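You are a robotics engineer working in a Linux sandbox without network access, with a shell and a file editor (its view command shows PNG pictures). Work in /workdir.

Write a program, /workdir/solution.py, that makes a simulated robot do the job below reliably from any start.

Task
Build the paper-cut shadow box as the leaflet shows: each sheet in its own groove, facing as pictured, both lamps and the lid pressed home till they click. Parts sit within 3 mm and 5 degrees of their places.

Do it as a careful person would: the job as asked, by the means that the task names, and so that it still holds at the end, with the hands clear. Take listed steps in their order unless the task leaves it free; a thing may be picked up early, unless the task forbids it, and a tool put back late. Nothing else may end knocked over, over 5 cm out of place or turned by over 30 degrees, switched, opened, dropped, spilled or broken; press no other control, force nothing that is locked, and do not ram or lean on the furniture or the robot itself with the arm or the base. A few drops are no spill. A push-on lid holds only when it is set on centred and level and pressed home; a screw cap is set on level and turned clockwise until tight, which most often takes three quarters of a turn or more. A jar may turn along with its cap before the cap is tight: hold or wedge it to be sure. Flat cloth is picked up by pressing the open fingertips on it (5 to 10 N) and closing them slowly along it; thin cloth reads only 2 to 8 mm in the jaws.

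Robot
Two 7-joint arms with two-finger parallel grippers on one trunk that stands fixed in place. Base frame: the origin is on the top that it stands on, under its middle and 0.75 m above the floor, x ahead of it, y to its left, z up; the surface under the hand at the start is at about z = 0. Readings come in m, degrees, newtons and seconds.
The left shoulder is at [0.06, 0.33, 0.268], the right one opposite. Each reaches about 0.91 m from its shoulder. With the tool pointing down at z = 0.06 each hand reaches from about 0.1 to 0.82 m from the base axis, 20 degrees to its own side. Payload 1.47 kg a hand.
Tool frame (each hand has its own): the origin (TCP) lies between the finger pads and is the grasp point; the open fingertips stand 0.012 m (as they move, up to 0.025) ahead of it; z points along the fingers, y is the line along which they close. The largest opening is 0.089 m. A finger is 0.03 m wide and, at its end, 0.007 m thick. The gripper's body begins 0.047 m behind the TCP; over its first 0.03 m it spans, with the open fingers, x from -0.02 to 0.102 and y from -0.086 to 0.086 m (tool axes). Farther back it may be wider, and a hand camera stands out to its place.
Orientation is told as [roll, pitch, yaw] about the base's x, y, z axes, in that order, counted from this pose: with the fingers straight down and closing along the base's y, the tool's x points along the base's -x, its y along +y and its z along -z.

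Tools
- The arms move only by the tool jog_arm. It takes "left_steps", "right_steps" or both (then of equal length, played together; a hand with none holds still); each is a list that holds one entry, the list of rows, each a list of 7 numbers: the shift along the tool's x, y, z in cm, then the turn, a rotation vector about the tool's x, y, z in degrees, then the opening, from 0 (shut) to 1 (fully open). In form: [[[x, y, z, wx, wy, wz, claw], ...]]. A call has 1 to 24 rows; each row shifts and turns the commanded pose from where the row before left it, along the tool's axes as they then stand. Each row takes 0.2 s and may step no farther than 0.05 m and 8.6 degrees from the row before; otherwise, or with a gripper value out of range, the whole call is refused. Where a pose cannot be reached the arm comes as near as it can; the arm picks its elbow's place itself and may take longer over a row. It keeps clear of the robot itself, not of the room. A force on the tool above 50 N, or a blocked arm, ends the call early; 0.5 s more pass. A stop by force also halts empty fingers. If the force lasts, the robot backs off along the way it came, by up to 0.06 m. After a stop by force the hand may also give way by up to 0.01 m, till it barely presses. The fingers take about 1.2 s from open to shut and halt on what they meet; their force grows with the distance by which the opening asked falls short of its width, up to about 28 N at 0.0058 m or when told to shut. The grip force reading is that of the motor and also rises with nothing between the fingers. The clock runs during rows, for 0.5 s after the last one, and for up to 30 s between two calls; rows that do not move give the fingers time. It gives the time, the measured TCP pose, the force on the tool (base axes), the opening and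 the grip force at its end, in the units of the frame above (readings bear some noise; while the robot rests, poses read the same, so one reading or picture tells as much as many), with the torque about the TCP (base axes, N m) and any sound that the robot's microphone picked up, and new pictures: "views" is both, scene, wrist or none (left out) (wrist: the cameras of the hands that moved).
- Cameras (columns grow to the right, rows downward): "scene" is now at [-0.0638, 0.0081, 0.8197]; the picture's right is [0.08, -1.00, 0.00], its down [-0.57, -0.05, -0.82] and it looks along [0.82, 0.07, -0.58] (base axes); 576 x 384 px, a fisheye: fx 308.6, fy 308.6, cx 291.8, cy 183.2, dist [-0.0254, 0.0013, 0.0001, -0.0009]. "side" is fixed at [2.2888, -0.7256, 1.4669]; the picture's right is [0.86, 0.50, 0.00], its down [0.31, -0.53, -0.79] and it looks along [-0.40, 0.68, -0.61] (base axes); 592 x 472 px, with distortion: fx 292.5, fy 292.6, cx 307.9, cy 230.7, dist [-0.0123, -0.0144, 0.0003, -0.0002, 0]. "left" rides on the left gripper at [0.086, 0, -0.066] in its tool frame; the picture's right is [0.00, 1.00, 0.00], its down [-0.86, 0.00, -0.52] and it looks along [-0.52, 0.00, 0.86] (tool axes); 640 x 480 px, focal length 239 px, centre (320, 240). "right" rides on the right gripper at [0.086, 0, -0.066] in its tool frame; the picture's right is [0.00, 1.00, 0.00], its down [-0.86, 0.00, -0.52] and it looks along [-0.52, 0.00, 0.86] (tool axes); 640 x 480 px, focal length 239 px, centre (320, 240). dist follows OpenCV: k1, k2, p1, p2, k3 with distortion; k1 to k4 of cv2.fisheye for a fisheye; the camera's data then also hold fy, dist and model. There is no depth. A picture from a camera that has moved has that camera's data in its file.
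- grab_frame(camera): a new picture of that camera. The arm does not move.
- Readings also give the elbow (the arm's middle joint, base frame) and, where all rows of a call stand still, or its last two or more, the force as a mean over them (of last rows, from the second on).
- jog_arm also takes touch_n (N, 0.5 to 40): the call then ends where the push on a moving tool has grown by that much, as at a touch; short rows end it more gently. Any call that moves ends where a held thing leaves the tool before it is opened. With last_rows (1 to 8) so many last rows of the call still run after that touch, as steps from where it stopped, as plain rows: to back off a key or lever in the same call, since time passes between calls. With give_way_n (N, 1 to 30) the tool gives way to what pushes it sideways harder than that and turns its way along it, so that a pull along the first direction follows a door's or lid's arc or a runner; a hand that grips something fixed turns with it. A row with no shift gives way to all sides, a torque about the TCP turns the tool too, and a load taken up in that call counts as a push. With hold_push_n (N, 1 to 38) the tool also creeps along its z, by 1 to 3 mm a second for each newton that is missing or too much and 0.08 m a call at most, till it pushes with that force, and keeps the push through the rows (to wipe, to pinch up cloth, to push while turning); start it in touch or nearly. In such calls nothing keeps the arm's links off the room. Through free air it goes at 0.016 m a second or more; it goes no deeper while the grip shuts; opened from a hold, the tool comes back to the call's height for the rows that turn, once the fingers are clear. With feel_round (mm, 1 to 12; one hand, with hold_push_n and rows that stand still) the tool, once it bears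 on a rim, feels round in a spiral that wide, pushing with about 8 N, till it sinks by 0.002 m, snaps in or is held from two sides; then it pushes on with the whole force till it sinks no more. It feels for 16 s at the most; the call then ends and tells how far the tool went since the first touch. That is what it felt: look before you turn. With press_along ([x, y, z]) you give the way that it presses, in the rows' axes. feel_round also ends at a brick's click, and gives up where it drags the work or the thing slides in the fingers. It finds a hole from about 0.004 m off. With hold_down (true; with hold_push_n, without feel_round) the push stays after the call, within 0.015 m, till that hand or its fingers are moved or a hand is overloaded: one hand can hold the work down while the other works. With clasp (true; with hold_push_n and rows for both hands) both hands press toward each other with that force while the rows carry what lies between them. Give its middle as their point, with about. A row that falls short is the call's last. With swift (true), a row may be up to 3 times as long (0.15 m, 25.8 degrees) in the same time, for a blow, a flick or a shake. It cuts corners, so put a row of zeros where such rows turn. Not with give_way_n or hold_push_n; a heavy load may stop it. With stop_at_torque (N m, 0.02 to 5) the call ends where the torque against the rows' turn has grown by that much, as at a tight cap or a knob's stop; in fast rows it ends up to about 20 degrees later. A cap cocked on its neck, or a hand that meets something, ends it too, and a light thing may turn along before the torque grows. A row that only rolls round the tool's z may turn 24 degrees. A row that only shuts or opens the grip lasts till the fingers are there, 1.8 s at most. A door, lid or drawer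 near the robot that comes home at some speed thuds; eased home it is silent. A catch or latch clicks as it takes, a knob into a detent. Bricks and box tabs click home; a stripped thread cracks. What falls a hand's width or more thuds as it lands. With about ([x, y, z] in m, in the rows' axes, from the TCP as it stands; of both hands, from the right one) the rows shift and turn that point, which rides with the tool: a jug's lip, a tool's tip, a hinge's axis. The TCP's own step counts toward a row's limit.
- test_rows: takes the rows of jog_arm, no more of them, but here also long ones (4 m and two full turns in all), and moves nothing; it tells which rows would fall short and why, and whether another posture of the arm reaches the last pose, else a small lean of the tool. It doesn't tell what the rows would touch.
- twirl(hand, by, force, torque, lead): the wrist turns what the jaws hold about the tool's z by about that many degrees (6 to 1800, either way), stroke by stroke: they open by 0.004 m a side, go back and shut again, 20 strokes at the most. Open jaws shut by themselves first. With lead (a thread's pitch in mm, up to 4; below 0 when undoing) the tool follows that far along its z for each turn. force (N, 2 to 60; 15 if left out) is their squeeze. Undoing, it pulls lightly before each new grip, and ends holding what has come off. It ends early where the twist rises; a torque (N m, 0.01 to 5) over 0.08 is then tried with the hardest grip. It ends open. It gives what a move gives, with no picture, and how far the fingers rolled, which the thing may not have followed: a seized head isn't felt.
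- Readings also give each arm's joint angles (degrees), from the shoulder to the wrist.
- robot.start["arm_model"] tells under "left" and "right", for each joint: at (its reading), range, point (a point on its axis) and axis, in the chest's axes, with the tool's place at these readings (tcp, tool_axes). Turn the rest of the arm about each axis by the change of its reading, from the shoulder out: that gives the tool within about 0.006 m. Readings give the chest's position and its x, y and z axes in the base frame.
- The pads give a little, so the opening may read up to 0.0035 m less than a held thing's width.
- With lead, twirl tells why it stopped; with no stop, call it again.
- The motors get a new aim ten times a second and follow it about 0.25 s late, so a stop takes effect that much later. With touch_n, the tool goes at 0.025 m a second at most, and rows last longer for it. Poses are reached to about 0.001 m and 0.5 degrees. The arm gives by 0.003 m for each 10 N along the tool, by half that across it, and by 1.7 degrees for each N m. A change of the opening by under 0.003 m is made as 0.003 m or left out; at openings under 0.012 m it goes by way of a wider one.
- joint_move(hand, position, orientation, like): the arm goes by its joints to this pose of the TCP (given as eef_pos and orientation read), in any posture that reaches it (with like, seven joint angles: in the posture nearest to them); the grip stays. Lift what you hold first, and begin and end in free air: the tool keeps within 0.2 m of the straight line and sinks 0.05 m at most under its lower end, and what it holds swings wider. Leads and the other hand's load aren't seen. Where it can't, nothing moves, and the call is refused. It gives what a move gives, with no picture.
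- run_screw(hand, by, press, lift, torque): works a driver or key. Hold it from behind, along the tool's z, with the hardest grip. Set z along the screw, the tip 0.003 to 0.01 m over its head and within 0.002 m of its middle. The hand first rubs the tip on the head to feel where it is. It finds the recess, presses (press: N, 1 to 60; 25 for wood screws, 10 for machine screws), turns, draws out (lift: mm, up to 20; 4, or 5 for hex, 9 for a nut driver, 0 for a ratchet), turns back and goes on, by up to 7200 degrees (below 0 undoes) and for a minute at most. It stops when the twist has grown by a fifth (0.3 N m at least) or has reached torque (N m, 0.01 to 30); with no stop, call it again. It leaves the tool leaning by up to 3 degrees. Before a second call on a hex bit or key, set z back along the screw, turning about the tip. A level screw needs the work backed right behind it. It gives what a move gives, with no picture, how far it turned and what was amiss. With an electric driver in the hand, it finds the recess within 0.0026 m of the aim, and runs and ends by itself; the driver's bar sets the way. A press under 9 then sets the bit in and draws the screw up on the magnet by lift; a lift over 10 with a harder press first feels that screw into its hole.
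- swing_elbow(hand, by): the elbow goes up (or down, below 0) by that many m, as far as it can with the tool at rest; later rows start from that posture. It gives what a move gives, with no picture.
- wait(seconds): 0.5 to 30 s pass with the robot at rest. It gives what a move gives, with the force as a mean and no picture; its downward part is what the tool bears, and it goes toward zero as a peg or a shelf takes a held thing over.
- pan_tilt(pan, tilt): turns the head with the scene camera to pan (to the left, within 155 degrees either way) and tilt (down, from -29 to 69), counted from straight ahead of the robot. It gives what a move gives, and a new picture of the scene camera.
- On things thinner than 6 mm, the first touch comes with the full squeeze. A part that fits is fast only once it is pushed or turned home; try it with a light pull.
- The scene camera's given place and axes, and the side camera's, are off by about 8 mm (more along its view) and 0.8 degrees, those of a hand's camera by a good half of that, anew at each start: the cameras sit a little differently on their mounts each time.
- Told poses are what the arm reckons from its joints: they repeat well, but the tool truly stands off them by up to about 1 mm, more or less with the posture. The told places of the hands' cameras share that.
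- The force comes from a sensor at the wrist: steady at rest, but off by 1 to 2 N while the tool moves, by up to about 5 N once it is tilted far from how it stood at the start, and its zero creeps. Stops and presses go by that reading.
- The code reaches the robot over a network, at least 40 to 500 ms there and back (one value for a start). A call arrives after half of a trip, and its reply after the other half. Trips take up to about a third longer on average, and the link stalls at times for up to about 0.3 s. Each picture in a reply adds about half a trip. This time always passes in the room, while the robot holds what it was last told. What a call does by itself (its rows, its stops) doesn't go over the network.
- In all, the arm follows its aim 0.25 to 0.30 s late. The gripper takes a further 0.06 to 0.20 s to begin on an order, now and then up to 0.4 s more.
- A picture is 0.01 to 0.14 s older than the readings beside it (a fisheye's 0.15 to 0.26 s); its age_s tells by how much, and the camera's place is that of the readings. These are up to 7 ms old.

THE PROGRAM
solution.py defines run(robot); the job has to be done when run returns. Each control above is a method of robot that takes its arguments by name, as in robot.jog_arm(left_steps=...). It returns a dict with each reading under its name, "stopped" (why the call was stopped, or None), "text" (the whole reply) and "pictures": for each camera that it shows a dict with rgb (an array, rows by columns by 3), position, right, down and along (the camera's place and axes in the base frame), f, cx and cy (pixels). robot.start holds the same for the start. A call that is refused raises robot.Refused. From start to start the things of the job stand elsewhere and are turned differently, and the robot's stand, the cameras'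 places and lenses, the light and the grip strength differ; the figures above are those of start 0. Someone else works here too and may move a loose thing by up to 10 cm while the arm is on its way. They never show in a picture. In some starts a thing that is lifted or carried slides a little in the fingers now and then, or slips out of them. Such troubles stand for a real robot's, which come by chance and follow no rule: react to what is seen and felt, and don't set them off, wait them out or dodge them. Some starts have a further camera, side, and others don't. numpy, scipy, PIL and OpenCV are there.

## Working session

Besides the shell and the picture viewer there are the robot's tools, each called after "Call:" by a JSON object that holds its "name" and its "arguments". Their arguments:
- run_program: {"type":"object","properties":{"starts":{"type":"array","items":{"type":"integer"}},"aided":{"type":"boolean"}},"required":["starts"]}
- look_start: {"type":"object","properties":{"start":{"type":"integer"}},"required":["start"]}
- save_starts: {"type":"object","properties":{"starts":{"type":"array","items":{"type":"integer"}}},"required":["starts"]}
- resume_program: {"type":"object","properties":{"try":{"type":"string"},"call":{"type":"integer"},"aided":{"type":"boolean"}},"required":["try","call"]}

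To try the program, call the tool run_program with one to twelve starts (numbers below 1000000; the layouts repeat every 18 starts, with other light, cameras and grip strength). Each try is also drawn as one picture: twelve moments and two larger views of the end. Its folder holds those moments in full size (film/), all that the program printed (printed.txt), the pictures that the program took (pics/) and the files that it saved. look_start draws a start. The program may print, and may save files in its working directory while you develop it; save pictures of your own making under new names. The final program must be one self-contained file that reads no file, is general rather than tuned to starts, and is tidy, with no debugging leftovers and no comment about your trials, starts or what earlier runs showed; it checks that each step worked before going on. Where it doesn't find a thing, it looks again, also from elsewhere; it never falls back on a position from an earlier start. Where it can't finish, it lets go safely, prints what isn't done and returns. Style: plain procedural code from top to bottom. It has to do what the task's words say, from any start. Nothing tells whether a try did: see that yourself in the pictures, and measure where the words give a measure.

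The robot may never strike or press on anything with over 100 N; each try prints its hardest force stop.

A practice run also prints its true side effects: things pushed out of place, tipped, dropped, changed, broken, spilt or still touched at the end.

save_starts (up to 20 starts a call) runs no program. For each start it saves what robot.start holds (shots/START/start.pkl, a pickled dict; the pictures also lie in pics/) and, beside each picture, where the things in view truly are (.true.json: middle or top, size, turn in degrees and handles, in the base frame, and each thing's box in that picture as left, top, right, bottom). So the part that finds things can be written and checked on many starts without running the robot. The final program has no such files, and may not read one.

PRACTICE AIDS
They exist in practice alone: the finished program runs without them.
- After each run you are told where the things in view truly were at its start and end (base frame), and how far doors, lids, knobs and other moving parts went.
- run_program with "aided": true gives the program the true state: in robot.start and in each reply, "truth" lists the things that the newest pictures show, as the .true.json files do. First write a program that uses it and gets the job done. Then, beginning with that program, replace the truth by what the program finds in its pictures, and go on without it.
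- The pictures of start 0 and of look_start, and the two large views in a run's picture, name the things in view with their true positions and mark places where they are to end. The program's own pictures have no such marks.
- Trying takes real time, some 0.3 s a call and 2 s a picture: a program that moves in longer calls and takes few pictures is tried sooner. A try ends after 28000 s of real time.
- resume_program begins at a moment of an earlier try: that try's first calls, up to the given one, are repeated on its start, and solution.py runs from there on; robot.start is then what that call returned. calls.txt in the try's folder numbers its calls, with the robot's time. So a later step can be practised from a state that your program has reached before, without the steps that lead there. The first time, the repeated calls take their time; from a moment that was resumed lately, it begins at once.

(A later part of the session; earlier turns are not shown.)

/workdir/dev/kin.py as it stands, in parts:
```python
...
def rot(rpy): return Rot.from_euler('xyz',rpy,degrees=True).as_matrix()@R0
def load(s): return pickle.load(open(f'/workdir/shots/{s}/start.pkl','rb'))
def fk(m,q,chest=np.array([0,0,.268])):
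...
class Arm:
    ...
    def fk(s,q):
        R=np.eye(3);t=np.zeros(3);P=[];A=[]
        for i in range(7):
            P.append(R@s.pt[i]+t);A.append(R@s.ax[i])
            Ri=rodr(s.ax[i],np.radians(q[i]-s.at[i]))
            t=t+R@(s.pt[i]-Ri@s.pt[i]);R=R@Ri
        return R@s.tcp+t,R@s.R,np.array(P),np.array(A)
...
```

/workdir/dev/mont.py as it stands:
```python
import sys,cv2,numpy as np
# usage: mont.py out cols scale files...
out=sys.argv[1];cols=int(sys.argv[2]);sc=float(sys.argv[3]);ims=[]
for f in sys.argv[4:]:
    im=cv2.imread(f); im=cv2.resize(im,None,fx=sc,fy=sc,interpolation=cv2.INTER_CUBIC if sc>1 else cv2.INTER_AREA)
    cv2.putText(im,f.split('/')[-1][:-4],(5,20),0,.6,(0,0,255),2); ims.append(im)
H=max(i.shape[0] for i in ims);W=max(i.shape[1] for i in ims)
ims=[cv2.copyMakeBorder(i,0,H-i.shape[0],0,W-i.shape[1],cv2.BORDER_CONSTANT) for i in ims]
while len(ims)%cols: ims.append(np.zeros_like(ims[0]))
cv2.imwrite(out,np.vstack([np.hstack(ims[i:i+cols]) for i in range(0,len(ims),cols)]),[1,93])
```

Call:
{"name": "run_program", "arguments": {"starts": [9], "aided": true}}

```text
start 9: the program ran to its end; ended at 76 s after 61 calls; force stops 0; side effects: none; picture: runs/003_start9/film.png
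truly, at the start (base frame, m): grooved frame middle [0.51, 0.051, 0.074], turned 93.0 degrees; gold-edged pane middle [0.559, -0.187, 0.067], turned 93.0 degrees; black fir cutout middle [0.469, -0.192, 0.067], turned 93.0 degrees; blue boat cutout middle [0.649, -0.182, 0.067], turned 93.0 degrees; green hill cutout middle [0.424, -0.195, 0.067], turned 93.0 degrees; purple mountain cutout middle [0.604, -0.184, 0.067], turned 93.0 degrees; orange sunset cutout middle [0.514, -0.19, 0.067], turned 93.0 degrees; white diffuser middle [0.379, -0.197, 0.067], turned 93.0 degrees; battery lamp middle [0.379, 0.233, 0.061], turned 93.0 degrees; battery lamp middle [0.374, 0.323, 0.061], turned 93.0 degrees; oak lid middle [0.546, 0.288, 0.031], turned 93.0 degrees; leaflet middle [0.178, -0.014, 0.133], turned 86.0 degrees; shadow box board middle [0.5, 0.05, 0.021], turned 93.0 degrees
truly, at the end (base frame, m): grooved frame middle [0.51, 0.051, 0.074], turned 93.0 degrees; gold-edged pane middle [0.559, -0.187, 0.067], turned 93.0 degrees; black fir cutout middle [0.469, -0.192, 0.067], turned 93.0 degrees; blue boat cutout middle [0.649, -0.182, 0.067], turned 93.0 degrees; green hill cutout middle [0.424, -0.195, 0.067], turned 93.0 degrees; purple mountain cutout middle [0.604, -0.184, 0.067], turned 93.0 degrees; orange sunset cutout middle [0.514, -0.19, 0.067], turned 93.0 degrees; white diffuser middle [0.379, -0.197, 0.067], turned 93.0 degrees; battery lamp middle [0.379, 0.233, 0.061], turned 93.0 degrees; battery lamp middle [0.374, 0.323, 0.061], turned 93.0 degrees; oak lid middle [0.546, 0.288, 0.031], turned 93.0 degrees; shadow box board middle [0.5, 0.05, 0.021], turned 93.0 degrees; leaflet middle [0.178, -0.014, 0.133], turned 86.0 degrees
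89 0.0 q [ 75  40 -46  80  43  65 115] 
go l t 42.5 [0.4991, 0.1005, 0.3] err [-0.9  0.5  0. ] [ 0.  -0.1  0. ] F [-0.1, 0.2, -0.2] T [-0.03, -0.01, -0.01] op 0.0889 0.0 q [ 71   4 -45 101   3  76  28] 
go l t 44.8 [0.448, 0.2798, 0.2001] err [-2.  -0.2  0.1] [ 0.  -0.1  0. ] F [-0.1, -0.1, -0.2] T [0.01, -0.02, 0.0] op 0.0889 0.1 q [ 64 -22 -52 135 -20  60  27] 
go l t 46.9 [0.4593, 0.2805, 0.1206] err [-0.7  0.5  0.6] [ 0.2 -0.1  0.2] F [0.3, 0.0, 0.2] T [-0.02, 0.01, 0.01] op 0.0889 0.1 q [ 55  31 -58 109  25  86 -12] 
go l t 49.0 [0.448, 0.2805, 0.1998] err [-2.   0.5 -0.2] [ 0.1 -0.1  0.1] F [-0.2, 0.0, -0.1] T [0.0, -0.03, -0.01] op 0.0889 0.1 q [ 70 -25 -57 135 -24  62  30] 
go l t 52.5 [0.5482, 0.2803, 0.1501] err [-1.8  0.3  0.1] [-0.1 -0.2  0.3] F [-0.3, 0.0, -0.1] T [0.01, -0.05, 0.0] op 0.0889 0.0 q [104 -52 -94 120 -38  58 -59] 
go l t 54.8 [0.4976, 0.3305, 0.3] err [-2.4  0.5  0. ] [-0.3 -0.2  0.2] F [-0.3, 0.0, -0.1] T [-0.01, -0.05, 0.0] op 0.0889 0.0 q [ 88 -37 -68 112 -34  85 -58] 
go r t 57.1 [0.45, -0.2502, 0.3298] err [ 0.  -0.2 -0.2] [ 0.1 -0.1 -0.1] F [0.1, 0.3, -0.2] T [-0.05, 0.02, 0.01] op 0.0889 0.1 q [  50  -19  -32  116  -10   80 -119] 
go r t 59.6 [0.5001, -0.2504, 0.2994] err [ 0.1 -0.4 -0.6] [0.2 0.2 0.1] F [-0.6, 0.4, -0.1] T [-0.05, -0.07, -0.03] op 0.0889 0.1 q [ 44  -8 -43 115  20  74 -98] 
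go r t 61.5 [0.4996, -0.2201, 0.1997] err [-0.4 -0.1 -0.3] [0.1 0.2 0.2] F [-0.6, 0.4, -0.4] T [-0.04, -0.08, -0.03] op 0.0889 0.1 q [  45   -2  -42  126   28   59 -105] 
go r t 63.4 [0.42, -0.2198, 0.1998] err [ 0.   0.2 -0.2] [0.1 0.2 0.2] F [-0.6, 0.4, -0.3] T [-0.04, -0.08, -0.03] op 0.0889 0.1 q [ 45 -22 -39 142  15  54 -94] 
go r t 65.7 [0.6002, -0.2192, 0.1994] err [ 0.2  0.8 -0.6] [0.2 0.2 0.2] F [-0.8, 0.1, -0.2] T [-0.01, -0.1, -0.05] op 0.0889 0.0 q [  39   23  -44  101   43   72 -113] 
go r t 68.4 [0.5199, 0.0207, 0.2505] err [-0.1  0.7  0.5] [0.1 0.2 0.2] F [-0.5, 0.3, -0.4] T [-0.01, -0.06, -0.02] op 0.0889 0.1 q [ 64  15 -39 103  38  60 -83] 
go r t 70.1 [0.5198, 0.0198, 0.1702] err [-0.2 -0.2  0.2] [0.1 0.3 0.1] F [-0.5, 0.3, -0.5] T [-0.02, -0.06, -0.02] op 0.0889 0.0 q [ 62  20 -34 109  45  52 -91] 
go r t 73.4 [0.5199, 0.0198, 0.1704] err [-0.1 -0.2  0.4] [0.2 0.2 0.2] F [-0.5, 0.3, -0.4] T [-0.03, -0.05, -0.02] op 0.018 0.0 q [ 62  20 -35 109  45  52 -91] 
go r t 76.1 [0.5199, 0.0198, 0.1704] err [-0.1 -0.2  0.4] [0.2 0.2 0.2] F [-0.4, 0.3, -0.3] T [-0.02, -0.05, -0.02] op 0.0 23.2 q [ 62  20 -35 109  45  52 -91]
```

```bash
cd /workdir; R=runs/003_start9; head -24 $R/printed.txt | cut -c1-220; python3 dev/mont.py view/a.jpg 3 1 $R/x_L0[1-9].png;  python3 dev/mont.py view/b.jpg 3 1 $R/x_L1*.png $R/x_lamp*.png $R/x_lid0.png $R/x_R00.png; python3 dev/mont.py view/c.jpg 3 1 $R/x_R0[1-35-7].png
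```

```text
go r t 2.1 [0.3995, -0.3304, 0.3794] err [-0.5 -0.4 -0.6] [0.1 0.  0. ] F [-0.1, 0.1, 0.1] T [-0.02, -0.01, 0.0] op 0.0889 0.0 q [  54  -36  -36  116  -20   94 -158] 
wait t 3.2 [0.3995, -0.3302, 0.3793] err [-0.5 -0.2 -0.7] [0.1 0.  0. ] F [0.0, 0.1, -0.1] T [-0.02, 0.02, 0.0] op 0.0889 0.0 q [  54  -36  -36  116  -20   94 -158] 
go r t 4.1 [0.3995, -0.3302, 0.3793] err [-0.5 -0.2 -0.7] [0.1 0.  0. ] F [0.0, 0.1, 0.0] T [-0.02, 0.0, 0.0] op 0.0889 0.0 q [  54  -36  -36  116  -20   94 -158] 
go l t 5.7 [0.4806, 0.1003, 0.3298] err [ 0.6  0.3 -0.2] [ 0.2 -0.1 -0.1] F [-0.2, 0.1, -0.1] T [-0.02, -0.04, -0.01] op 0.0889 0.0 q [  62    0  -33  100    0   80 -148] 
wait t 6.8 [0.4801, 0.1002, 0.3301] err [0.1 0.2 0.1] [ 0.1 -0.2 -0.2] F [-0.3, -0.1, 0.0] T [0.01, -0.05, -0.02] op 0.0889 0.1 q [  62    0  -33  100    0   80 -148] 
wait t 8.0 [0.4801, 0.1002, 0.3301] err [0.1 0.2 0.1] [ 0.1 -0.2 -0.2] F [-0.3, -0.1, 0.0] T [0.01, -0.05, -0.02] op 0.0889 0.0 q [  62    0  -33  100    0   80 -148] 
go l t 10.0 [0.5679, 0.0546, 0.2378] err [-0.1  0.6 -0.4] [0.1 0.  0.1] F [0.1, 0.2, 0.1] T [-0.04, 0.01, 0.01] op 0.0889 0.1 q [  40   43  -29   56   26  104 -160] 
go l t 11.9 [0.5593, 0.0543, 0.1734] err [-0.5  0.7 -0.1] [-0.1 -0.2  0.1] F [0.0, 0.0, -0.1] T [-0.01, 0.01, 0.0] op 0.0889 0.1 q [  40   47  -29   61   29  100 -163] 
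go l t 14.0 [0.5357, 0.0525, 0.2036] err [-0.3  0.1 -0. ] [0.  0.  0.2] F [0.0, 0.1, 0.0] T [-0.02, 0.01, -0.01] op 0.0889 0.0 q [  62   20  -37  100   13   65 -155] 
go l t 16.7 [0.5634, 0.1177, 0.1734] err [-0.3  0.4 -0.1] [-0.   0.1  0.1] F [-0.1, -0.2, 0.1] T [0.04, -0.03, -0.01] op 0.0889 0.2 q [  42   32  -38   88   39   84 -139] 
go l t 19.2 [0.507, 0.1007, 0.174] err [-0.4 -0.1  0.5] [-0.3  0.2 -0.1] F [0.1, -0.4, -0.2] T [0.05, 0.01, -0.03] op 0.0889 0.0 q [ 64   6 -46 124  39  48 -94] 
go l t 20.9 [0.5043, 0.149, 0.1581] err [-0.6  0.  -0.1] [-0.1  0.2 -0.2] F [0.1, -0.3, 0.0] T [0.04, 0.01, -0.02] op 0.0889 0.1 q [ 62   5 -48 127  32  48 -94] 
go l t 22.8 [0.4999, 0.2372, 0.1841] err [-0.4  0.5  0.5] [-0.1 -0.  -0.1] F [-0.2, 0.3, 0.0] T [-0.04, -0.03, -0.01] op 0.0889 0.2 q [ 61  -1 -49 126  -1  55 -74] 
go l t 25.1 [0.5094, 0.0535, 0.1466] err [-0.5  0.1  0.3] [-0.   0.1  0.1] F [-0.4, -0.1, 0.1] T [0.04, -0.04, 0.02] op 0.0889 0.0 q [  62   14  -42  124   61   48 -109] 
go l t 27.8 [0.4954, 0.1552, 0.1896] err [-0.2  0.4 -0.1] [-0.2  0.2 -0.1] F [-0.3, 0.0, -0.1] T [0.0, -0.06, -0.01] op 0.0889 0.2 q [ 66  -5 -45 130   1  44 -25] 
go l t 30.5 [0.5031, 0.0508, 0.2033] err [-0.9  0.1 -0.3] [ 0.1 -0.2 -0.1] F [-0.3, 0.0, 0.1] T [0.0, -0.05, -0.01] op 0.0889 0.1 q [ 72  15 -44 107  12  62  27] 
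go l t 32.2 [0.5095, 0.0514, 0.198] err [-0.2  0.4 -0.1] [-0.1 -0.   0. ] F [0.0, 0.1, 0.1] T [-0.01, -0.02, -0.01] op 0.0889 0.0 q [ 59  28 -40  89  24  84  18] 
go l t 34.6 [0.4544, -0.0629, 0.2036] err [-0.7 -0.1  0. ] [-0.2  0.1  0.1] F [0.0, 0.1, 0.0] T [-0.02, 0.0, -0.02] op 0.0889 0.0 q [ 85  24 -48  98  20  66  80] 
go l t 37.1 [0.5181, -0.1146, 0.2036] err [-0.6  0.2 -0. ] [-0.2 -0.2  0.2] F [-0.3, 0.1, -0.1] T [-0.02, -0.05, -0.01] op 0.0889 0.0 q [ 74  44 -48  71  32  78 121] 
go l t 38.8 [0.5201, -0.1486, 0.1983] err [-0.4  0.4  0.2] [ 0.2 -0.1  0.1] F [-0.2, -0.1, 0.1] T [0.03, -0.03, 0.0] op 0.0889 0.0 q [ 75  40 -46  80  43  65 115] 
go l t 42.5 [0.4991, 0.1005, 0.3] err [-0.9  0.5  0. ] [ 0.  -0.1  0. ] F [-0.1, 0.2, -0.2] T [-0.03, -0.01, -0.01] op 0.0889 0.0 q [ 71   4 -45 101   3  76  28] 
go l t 44.8 [0.448, 0.2798, 0.2001] err [-2.  -0.2  0.1] [ 0.  -0.1  0. ] F [-0.1, -0.1, -0.2] T [0.01, -0.02, 0.0] op 0.0889 0.1 q [ 64 -22 -52 135 -20  60  27] 
go l t 46.9 [0.4593, 0.2805, 0.1206] err [-0.7  0.5  0.6] [ 0.2 -0.1  0.2] F [0.3, 0.0, 0.2] T [-0.02, 0.01, 0.01] op 0.0889 0.1 q [ 55  31 -58 109  25  86 -12] 
go l t 49.0 [0.448, 0.2805, 0.1998] err [-2.   0.5 -0.2] [ 0.1 -0.1  0.1] F [-0.2, 0.0, -0.1] T [0.0, -0.03, -0.01] op 0.0889 0.1 q [ 70 -25 -57 135 -24  62  30] 
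```

View /workdir/view/a.jpg

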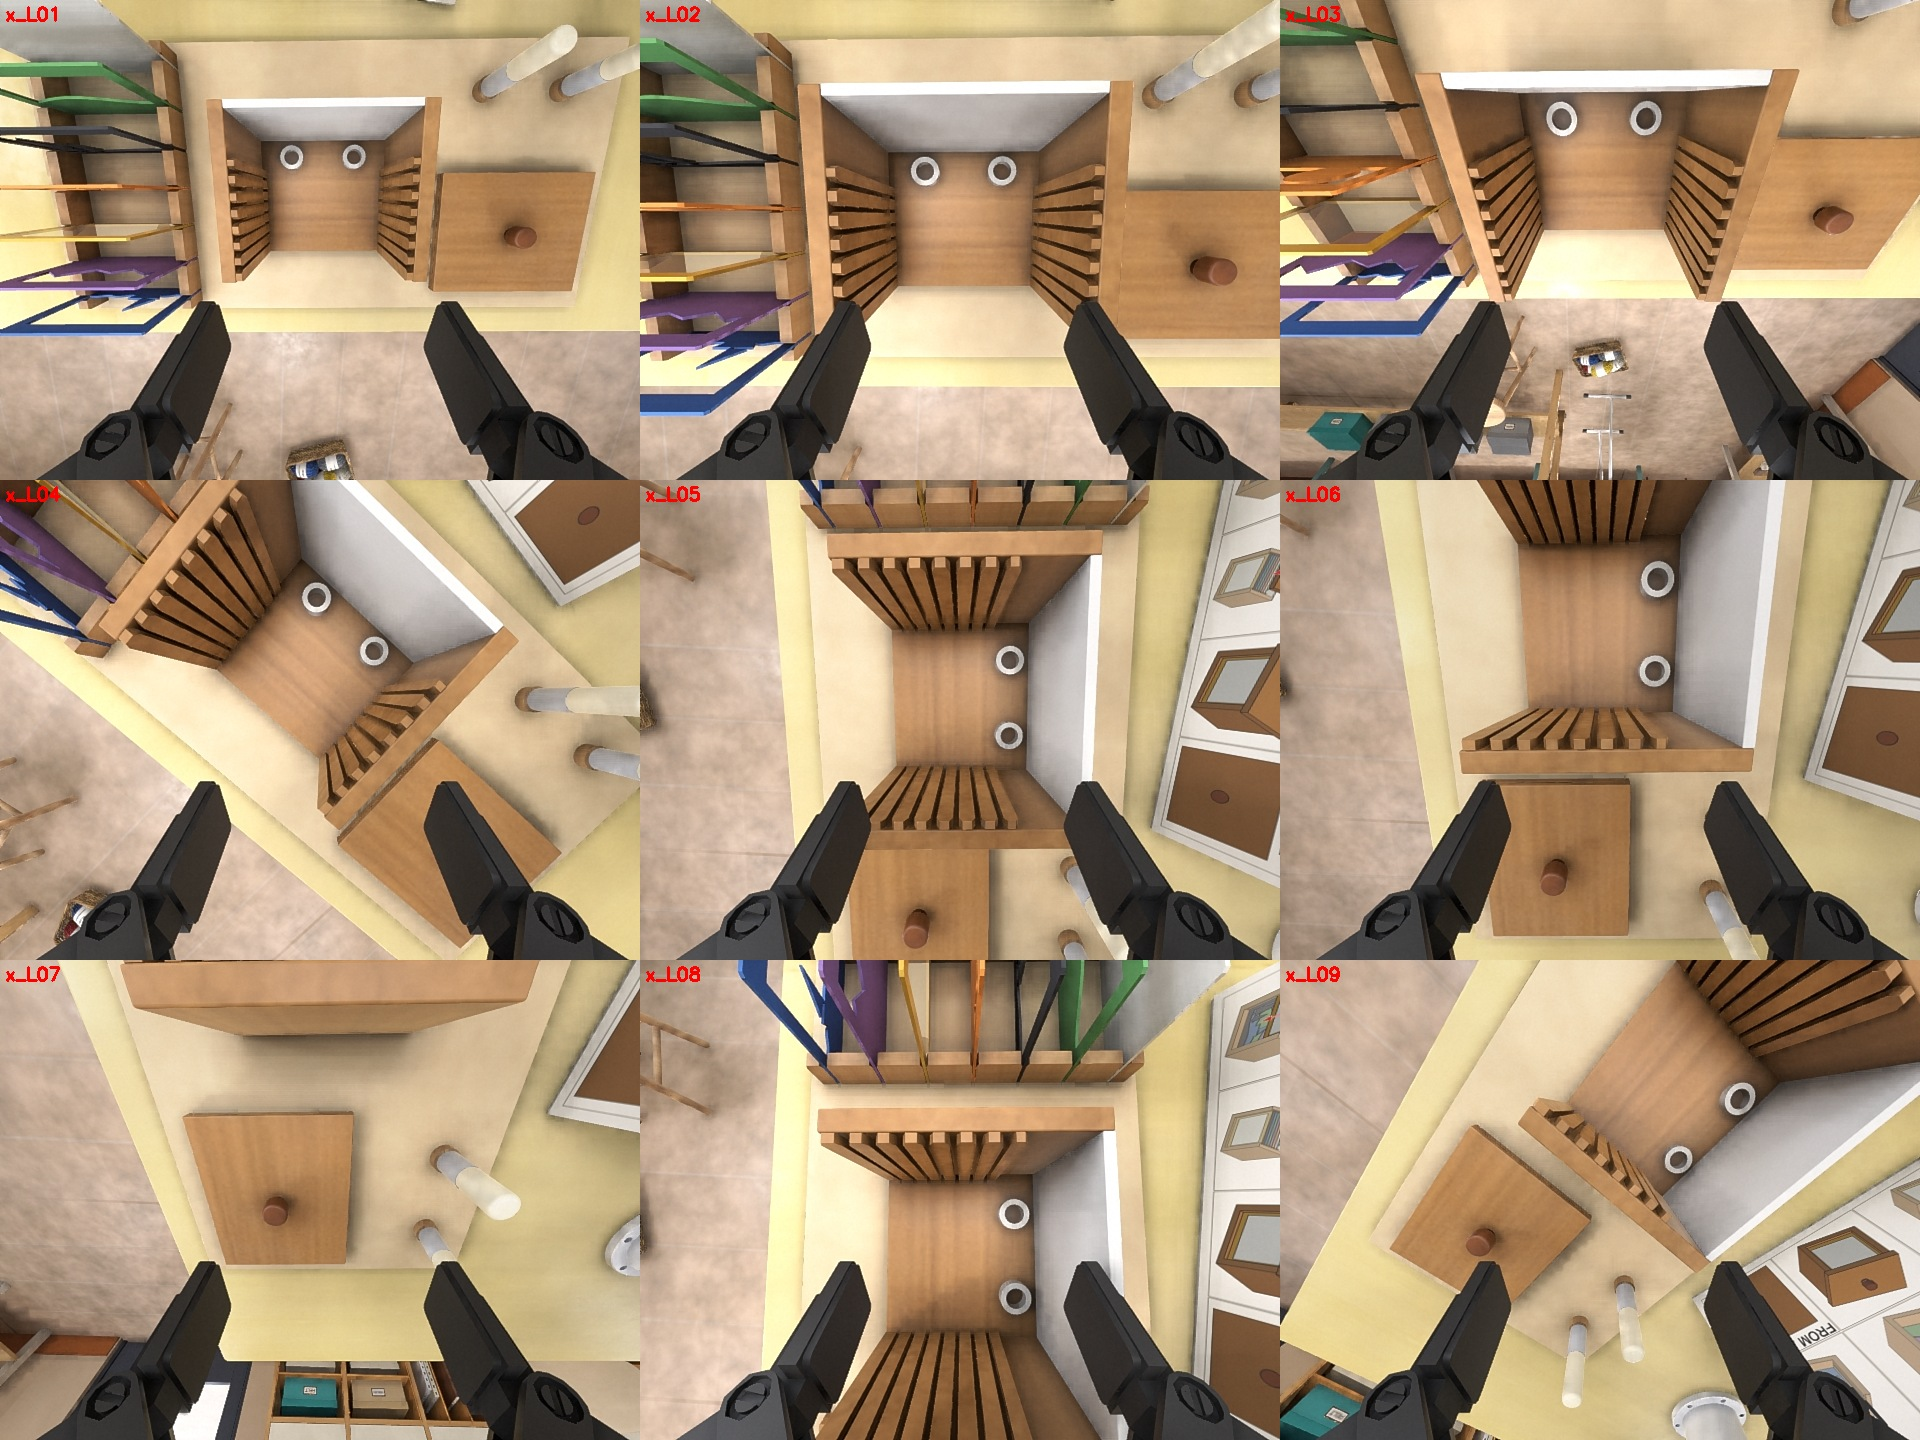

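View /workdir/view/b.jpg

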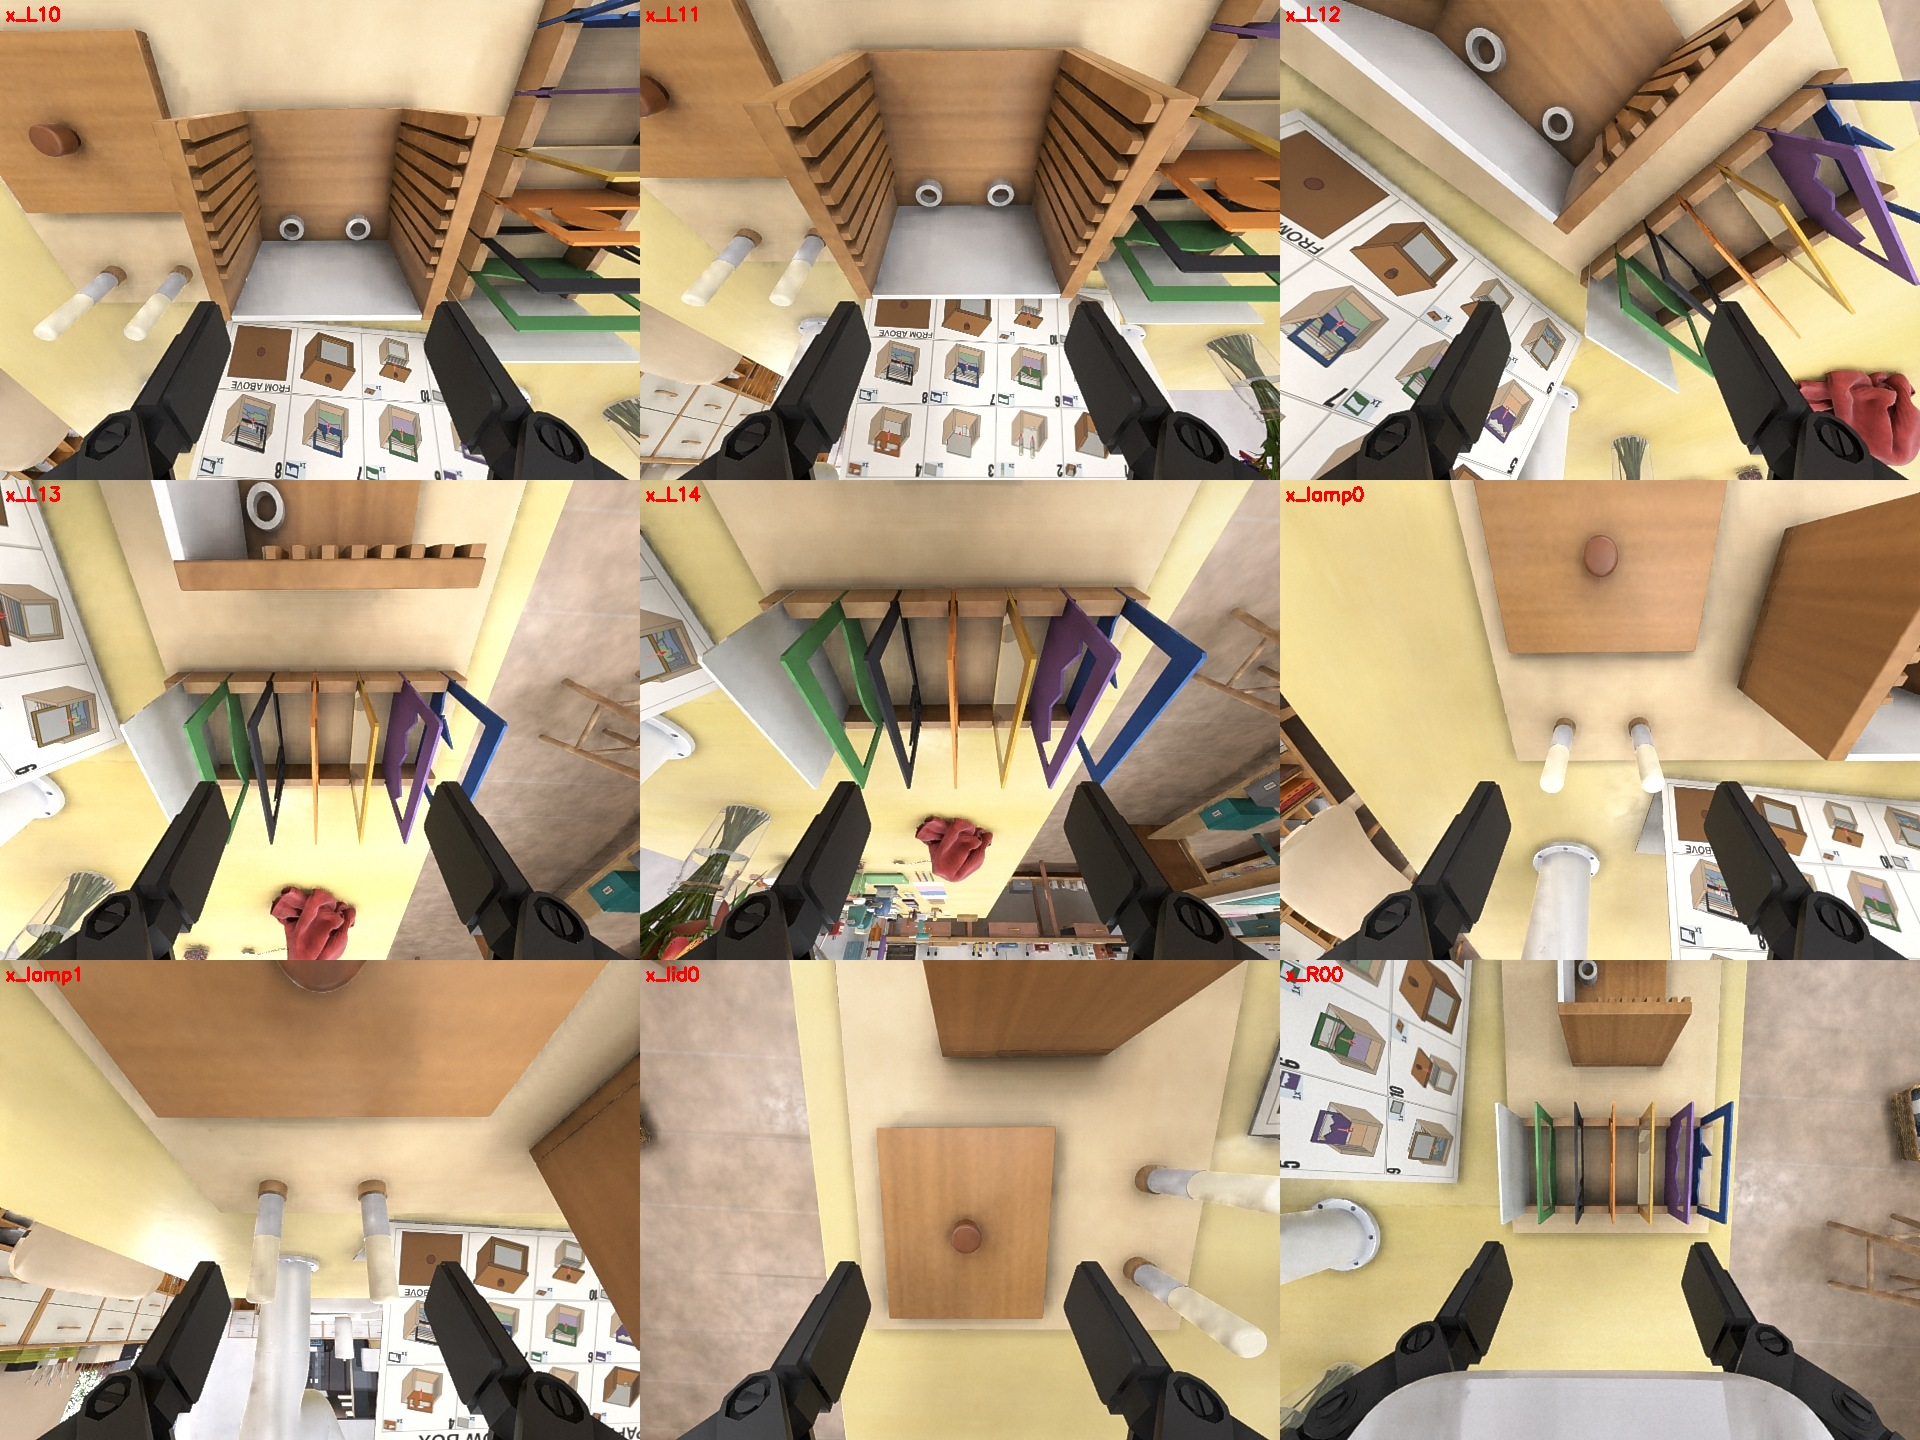

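View /workdir/view/c.jpg

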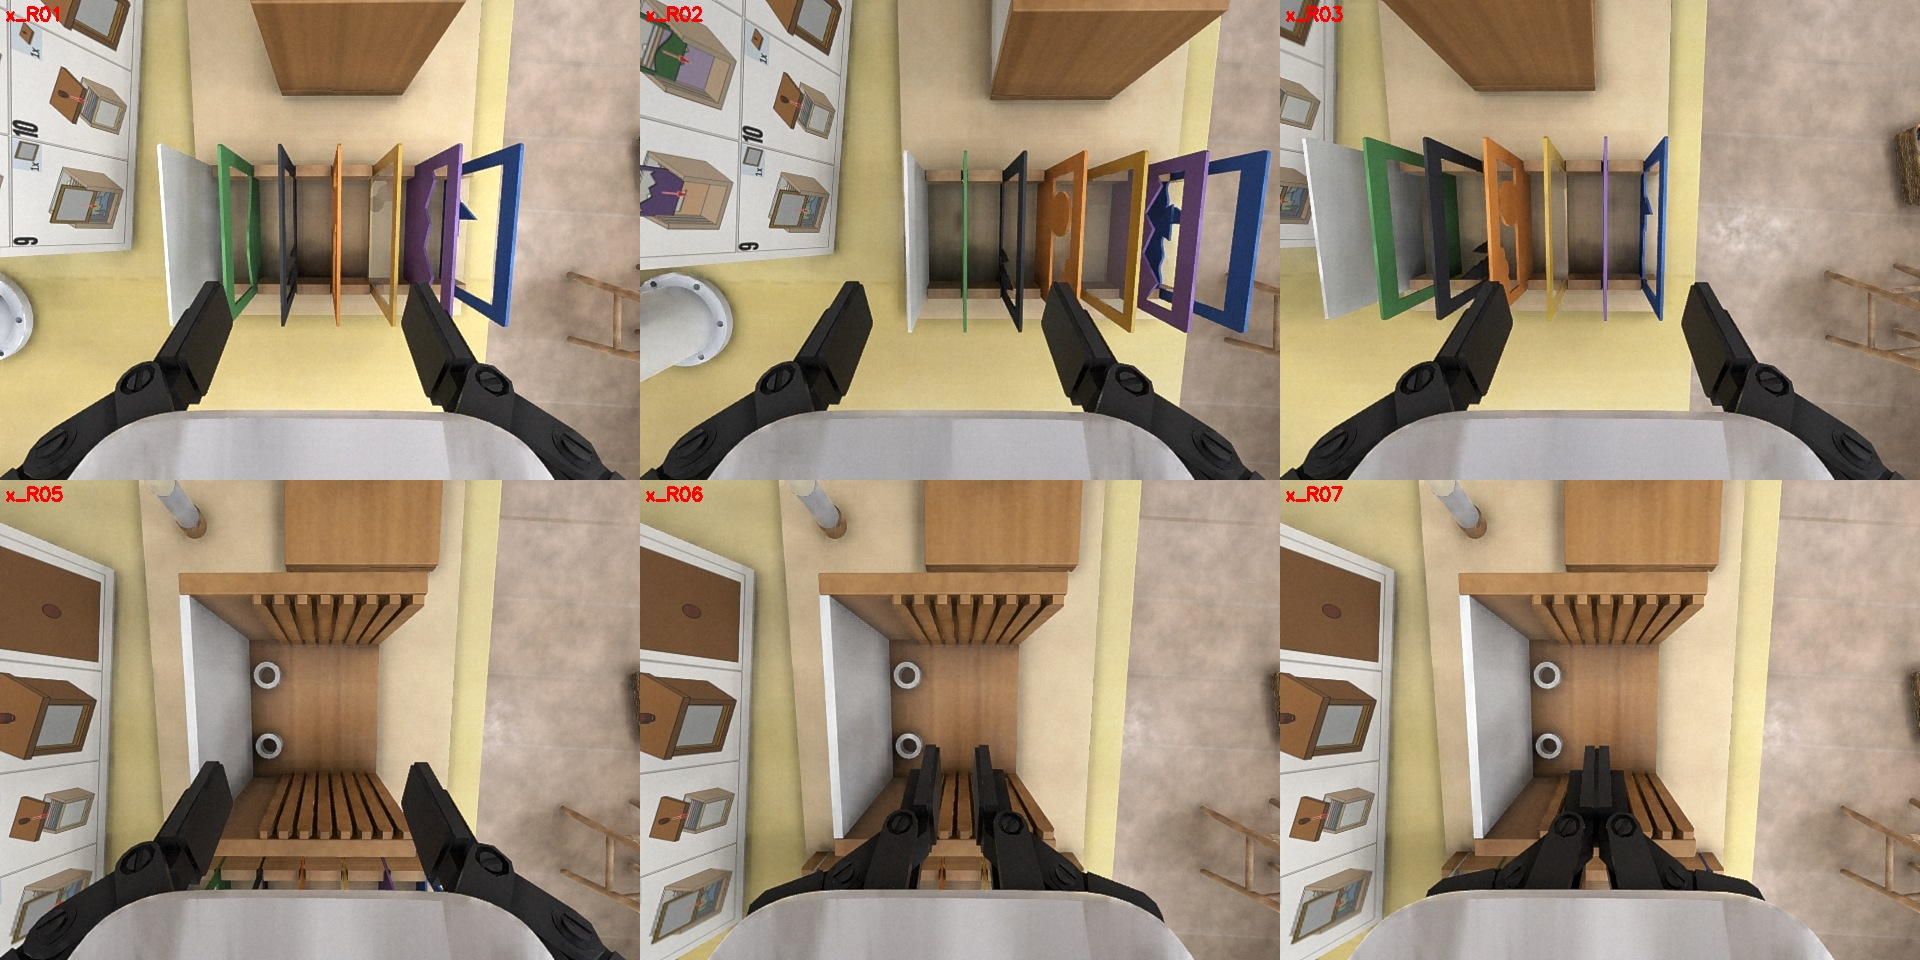

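```bash
cd /workdir; R=runs/003_start9; cat > dev/crop.py <<'EOF'
import sys,cv2,numpy as np
# crop.py out cols scale  file x0 y0 x1 y1 ...
out=sys.argv[1];cols=int(sys.argv[2]);sc=float(sys.argv[3]);a=sys.argv[4:];ims=[]
for i in range(0,len(a),5):
    x0,y0,x1,y1=map(int,a[i+1:i+5]); im=cv2.resize(cv2.imread(a[i])[y0:y1,x0:x1],None,fx=sc,fy=sc,interpolation=cv2.INTER_CUBIC); ims.append(im)
H=max(i.shape[0] for i in ims);W=max(i.shape[1] for i in ims)
ims=[cv2.copyMakeBorder(i,0,H-i.shape[0],0,W-i.shape[1],cv2.BORDER_CONSTANT) for i in ims]
while len(ims)%cols: ims.append(np.zeros_like(ims[0]))
cv2.imwrite(out,np.vstack([np.hstack(ims[i:i+cols]) for i in range(0,len(ims),cols)]),[1,93])
EOF
python3 dev/crop.py view/a.jpg 2 5 $R/x_L11.png 90 60 260 200 $R/x_L08.png 170 130 340 270 $R/x_L13.png 160 0 330 140 $R/x_lamp1.png 240 205 410 345
```

```text
(no output)
```

View /workdir/view/a.jpg

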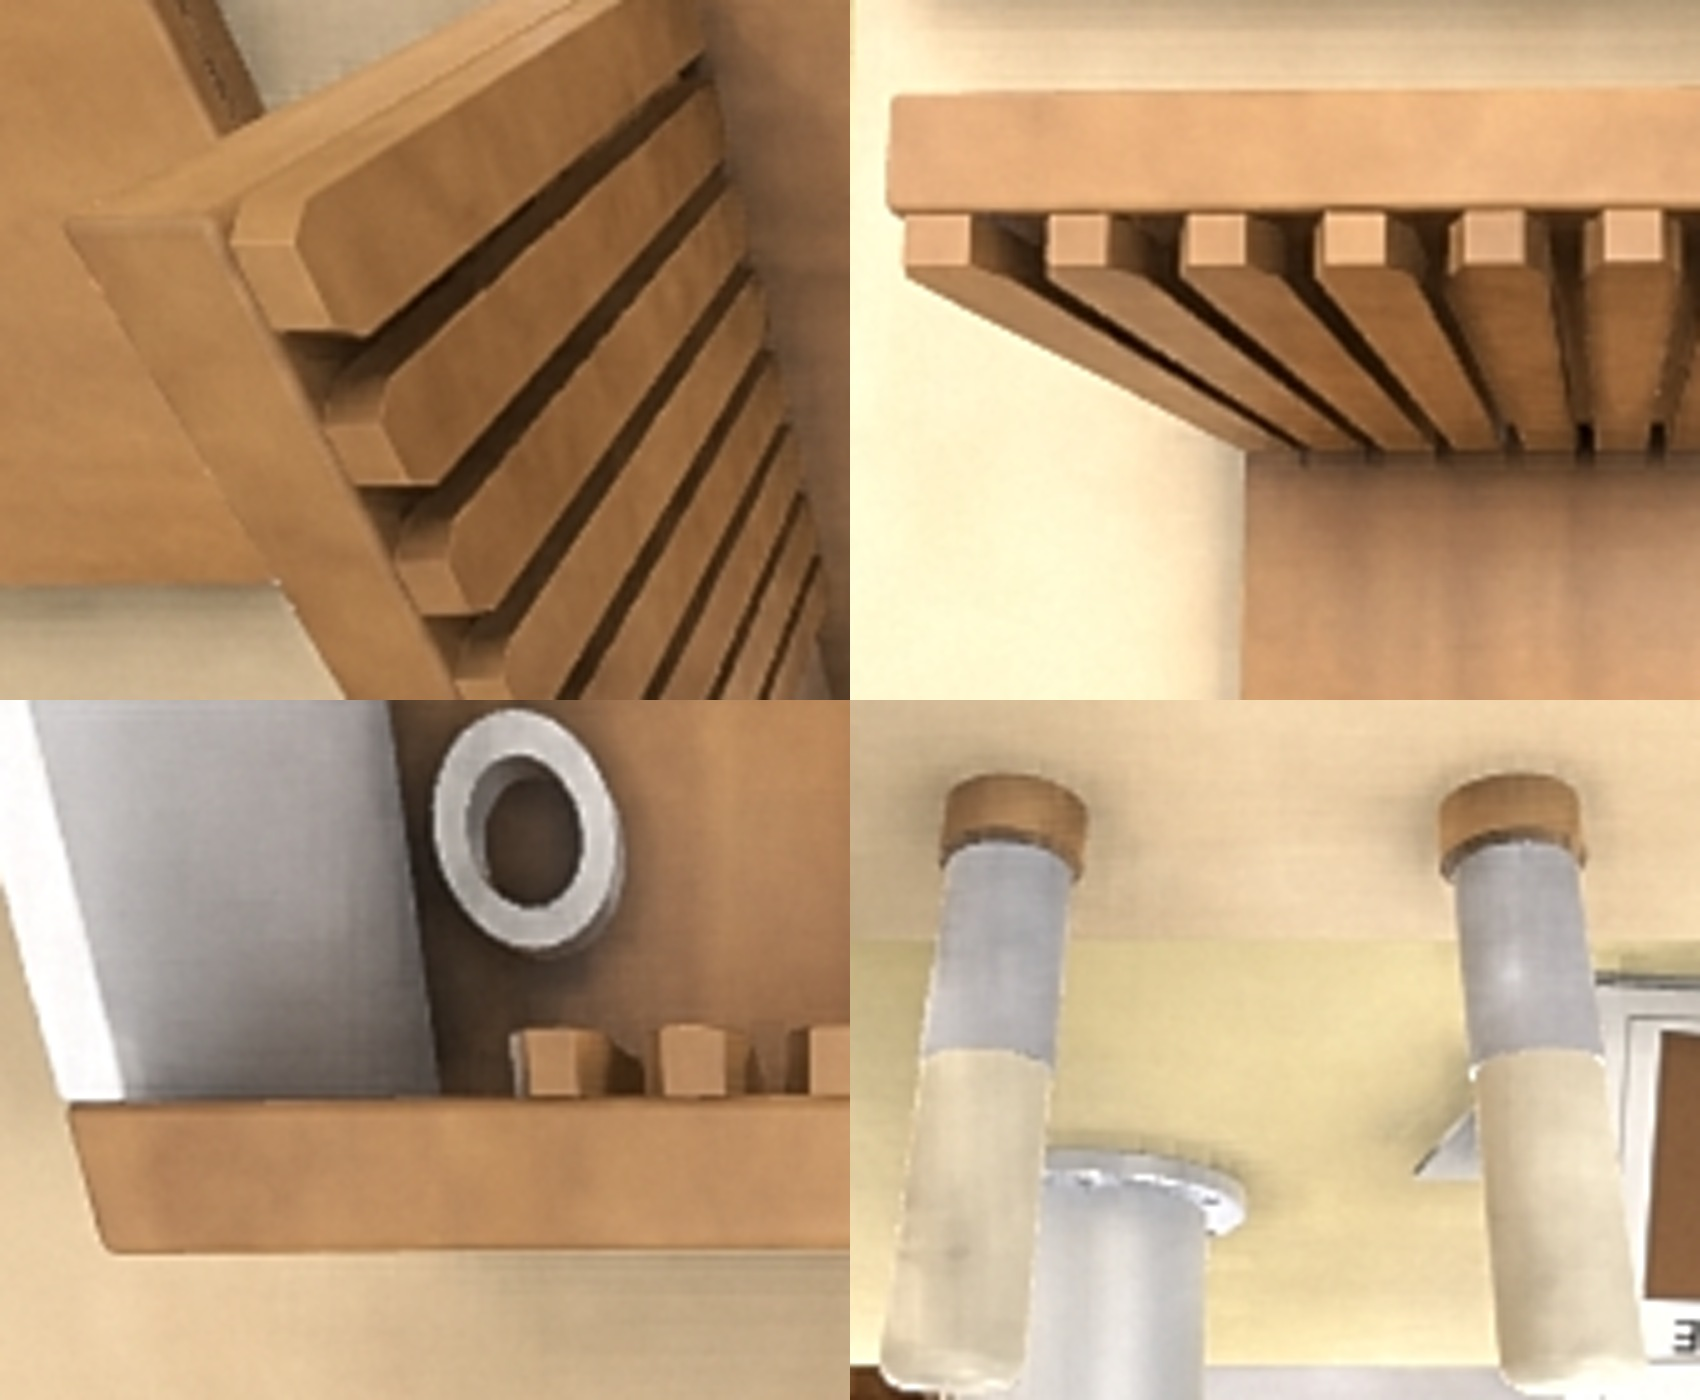

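```bash
cd /workdir; python3 -c "
import sys,glob; sys.path.insert(0,'dev')
from kin import *
np.set_printoptions(precision=4,suppress=True,linewidth=200)
d0=load(9)
for f in sorted(glob.glob('runs/003_start9/x_[LR]*.pkl')):
    d=pickle.load(open(f,'rb'));h='left' if '_L' in f else 'right';r=d['r'];c=d['pic']
    p=np.array(r[h+'_eef_pos']);R=rot(r[h+'_orientation'])
    A=Arm(d0['arm_model'][h]); pf,Rf,_,_=A.fk(r[h+'_joint angles'])
    print(f[-7:-4],np.round(r[h+'_orientation']),R.T@(c['position']-p),R.T@c['along'],R.T@c['right'],c['age_s'],'fk',np.round((pf-p)*1000,1),np.round(Rot.from_matrix(Rf@R.T).as_rotvec(degrees=True),2))
print(d['truth'][:2]); print(d['r'].keys())
"
```

```text
L00 [ 0. -0.  3.] [ 0.0861  0.0004 -0.0667] [-0.5159  0.0023  0.8566] [ 0.0025  1.     -0.001 ] 0.015 fk [-0.3 -0.4 -0.2] [0.02 0.05 0.05]
L01 [ 0. 20.  3.] [ 0.086   0.0003 -0.0667] [-0.5176  0.0003  0.8556] [0.0017 1.     0.0007] 0.033 fk [0.3 0.2 0. ] [-0.04 -0.07 -0.03]
L02 [-0. 25.  3.] [ 0.0858  0.0002 -0.0666] [-0.5163  0.0016  0.8564] [ 0.0028  1.     -0.0001] 0.026 fk [ 0.1  0.1 -0. ] [-0.01  0.04 -0.01]
L03 [0. 0. 3.] [ 0.0855  0.0004 -0.0668] [-0.5162  0.0014  0.8566] [ 0.0013  1.     -0.0009] 0.021 fk [-0.2  0.2 -0.3] [ 0.07  0.08 -0.03]
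L04 [ 0. 25. 45.] [ 0.0861 -0.0004 -0.0667] [-0.518   0.0004  0.8554] [0.0023 1.     0.0008] 0.017 fk [0.6 0.5 0.2] [-0.04 -0.11  0.12]
L05 [ 0. 25. 93.] [ 0.086  -0.0009 -0.0666] [-0.517   0.0005  0.856 ] [0.0022 1.     0.0008] 0.032 fk [0.5 0.  0.3] [-0.1  -0.02  0.04]
L06 [ 0. 20. 93.] [ 0.0863 -0.0007 -0.0667] [-0.5178  0.0005  0.8554] [0.0024 1.     0.0008] 0.036 fk [ 0.2  0.5 -0.1] [ 0.05 -0.02  0.09]
L07 [ 0.  0. 93.] [ 0.0862 -0.0009 -0.0666] [-0.5182  0.0018  0.8552] [ 0.0018  1.     -0.001 ] 0.02 fk [0.4 0.2 0.3] [ 0.02 -0.01  0.02]
L08 [ 0. 35. 93.] [ 0.0861 -0.0009 -0.0665] [-0.5171 -0.0001  0.8559] [0.0016 1.     0.0012] 0.015 fk [ 0.5  0.1 -0.1] [-0.01 -0.08  0.01]
L09 [  0.  10. 135.] [ 0.0868 -0.0005 -0.0665] [-0.5168  0.0009  0.856 ] [0.0026 1.     0.0005] 0.02 fk [ 0.4 -0.3  0.5] [-0.06 -0.13  0.  ]
L10 [  -0.    0. -177.] [ 0.0869 -0.0003 -0.0665] [-0.5178  0.0009  0.8554] [ 0.0016  1.     -0.0002] 0.016 fk [ 0.   0.4 -0.2] [-0.03  0.04  0.08]
L11 [   0.  -15. -177.] [ 0.0869 -0.0003 -0.0667] [-0.5175  0.0017  0.8557] [ 0.0028  1.     -0.0004] 0.02 fk [0.3 0.  0.5] [-0.03 -0.05  0.02]
L12 [   0.   -0. -132.] [ 0.087   0.0004 -0.0667] [-0.5171  0.0007  0.8559] [0.0025 1.     0.0006] 0.015 fk [0.6 0.3 0.2] [-0.03 -0.05  0.15]
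L13 [  0.  -0. -87.] [ 0.0867  0.0005 -0.0669] [-0.516  -0.0004  0.8567] [0.0011 1.     0.0011] 0.034 fk [-0.   0.1  0.2] [ 0.01  0.05 -0.08]
L14 [  0. -15. -87.] [ 0.0867  0.0007 -0.0671] [-0.516   0.0007  0.8566] [0.0016 1.     0.0001] 0.027 fk [ 0.4  0.6 -0.1] [0.08 0.   0.02]
R00 [ -0.  25. -87.] [ 0.0862  0.001  -0.0664] [-0.5172 -0.0008  0.8559] [0.0023 1.     0.0022] 0.024 fk [0.3 0.4 0.1] [-0.02  0.02  0.12]
R01 [ -0.  25. -87.] [ 0.0864  0.0006 -0.0667] [-0.5159 -0.0006  0.8567] [0.0011 1.     0.0013] 0.028 fk [-0.2 -0.  -0. ] [ 0.1   0.11 -0.06]
R02 [ -0.  25. -87.] [ 0.0862  0.0007 -0.0667] [-0.516  -0.0007  0.8566] [0.0009 1.     0.0015] 0.022 fk [-0.1  0.3 -0. ] [-0.01  0.02  0.08]
R03 [ -0.  25. -87.] [ 0.0862  0.0008 -0.0666] [-0.5174 -0.0003  0.8558] [0.0014 1.     0.0011] 0.017 fk [ 0.1 -0.   0.6] [-0.02  0.    0.02]
R04 [ -0.  25. -87.] [ 0.0857  0.0006 -0.0666] [-0.5158 -0.0009  0.8567] [0.0011 1.     0.0017] 0.033 fk [ 0.3 -0.4  0. ] [ 0.04  0.02 -0.04]
R05 [ -0.  25. -87.] [ 0.0861  0.0003 -0.0667] [-0.5161  0.0005  0.8565] [0.0023 1.     0.0008] 0.037 fk [-0.7  0.7 -0.2] [0.04 0.   0.13]
R06 [ -0.  25. -87.] [ 0.0863  0.0005 -0.0665] [-0.5174 -0.0009  0.8556] [0.0008 1.     0.0016] 0.034 fk [-0.2 -0.  -0.2] [-0.08  0.06 -0.02]
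R07 [ -0.  25. -87.] [ 0.0863  0.0005 -0.0665] [-0.5174 -0.0009  0.8556] [0.0008 1.     0.0016] 0.016 fk [-0.2 -0.  -0.2] [-0.08  0.06 -0.02]
[{'name': 'grooved frame', 'centre': [0.51, 0.051, 0.074], 'size': [0.17, 0.14, 0.124], 'yaw': 93.0, 'tilt': 0, 'foot_top_z': [0.012, 0.136]}, {'name': 'gold-edged pane', 'centre': [0.559, -0.187, 0.067], 'size': [0.144, 0.003, 0.11], 'yaw': 93.0, 'tilt': 0, 'foot_top_z': [0.012, 0.122]}]
dict_keys(['stopped', 'text', 'clock', 'left_eef_pos', 'left_orientation', 'left_ft_force', 'left_mean force', 'left_wrist_torque', 'left_opening', 'left_grasp_force', 'left_joint angles', 'left_elbow', 'right_eef_pos', 'right_orientation', 'right_ft_force', 'right_mean force', 'right_wrist_torque', 'right_opening', 'right_grasp_force', 'right_joint angles', 'right_elbow', "right joints allow a turn about the tool's z of", 'chest position', 'chest axes', 'head pan, tilt', 'truth'])
```

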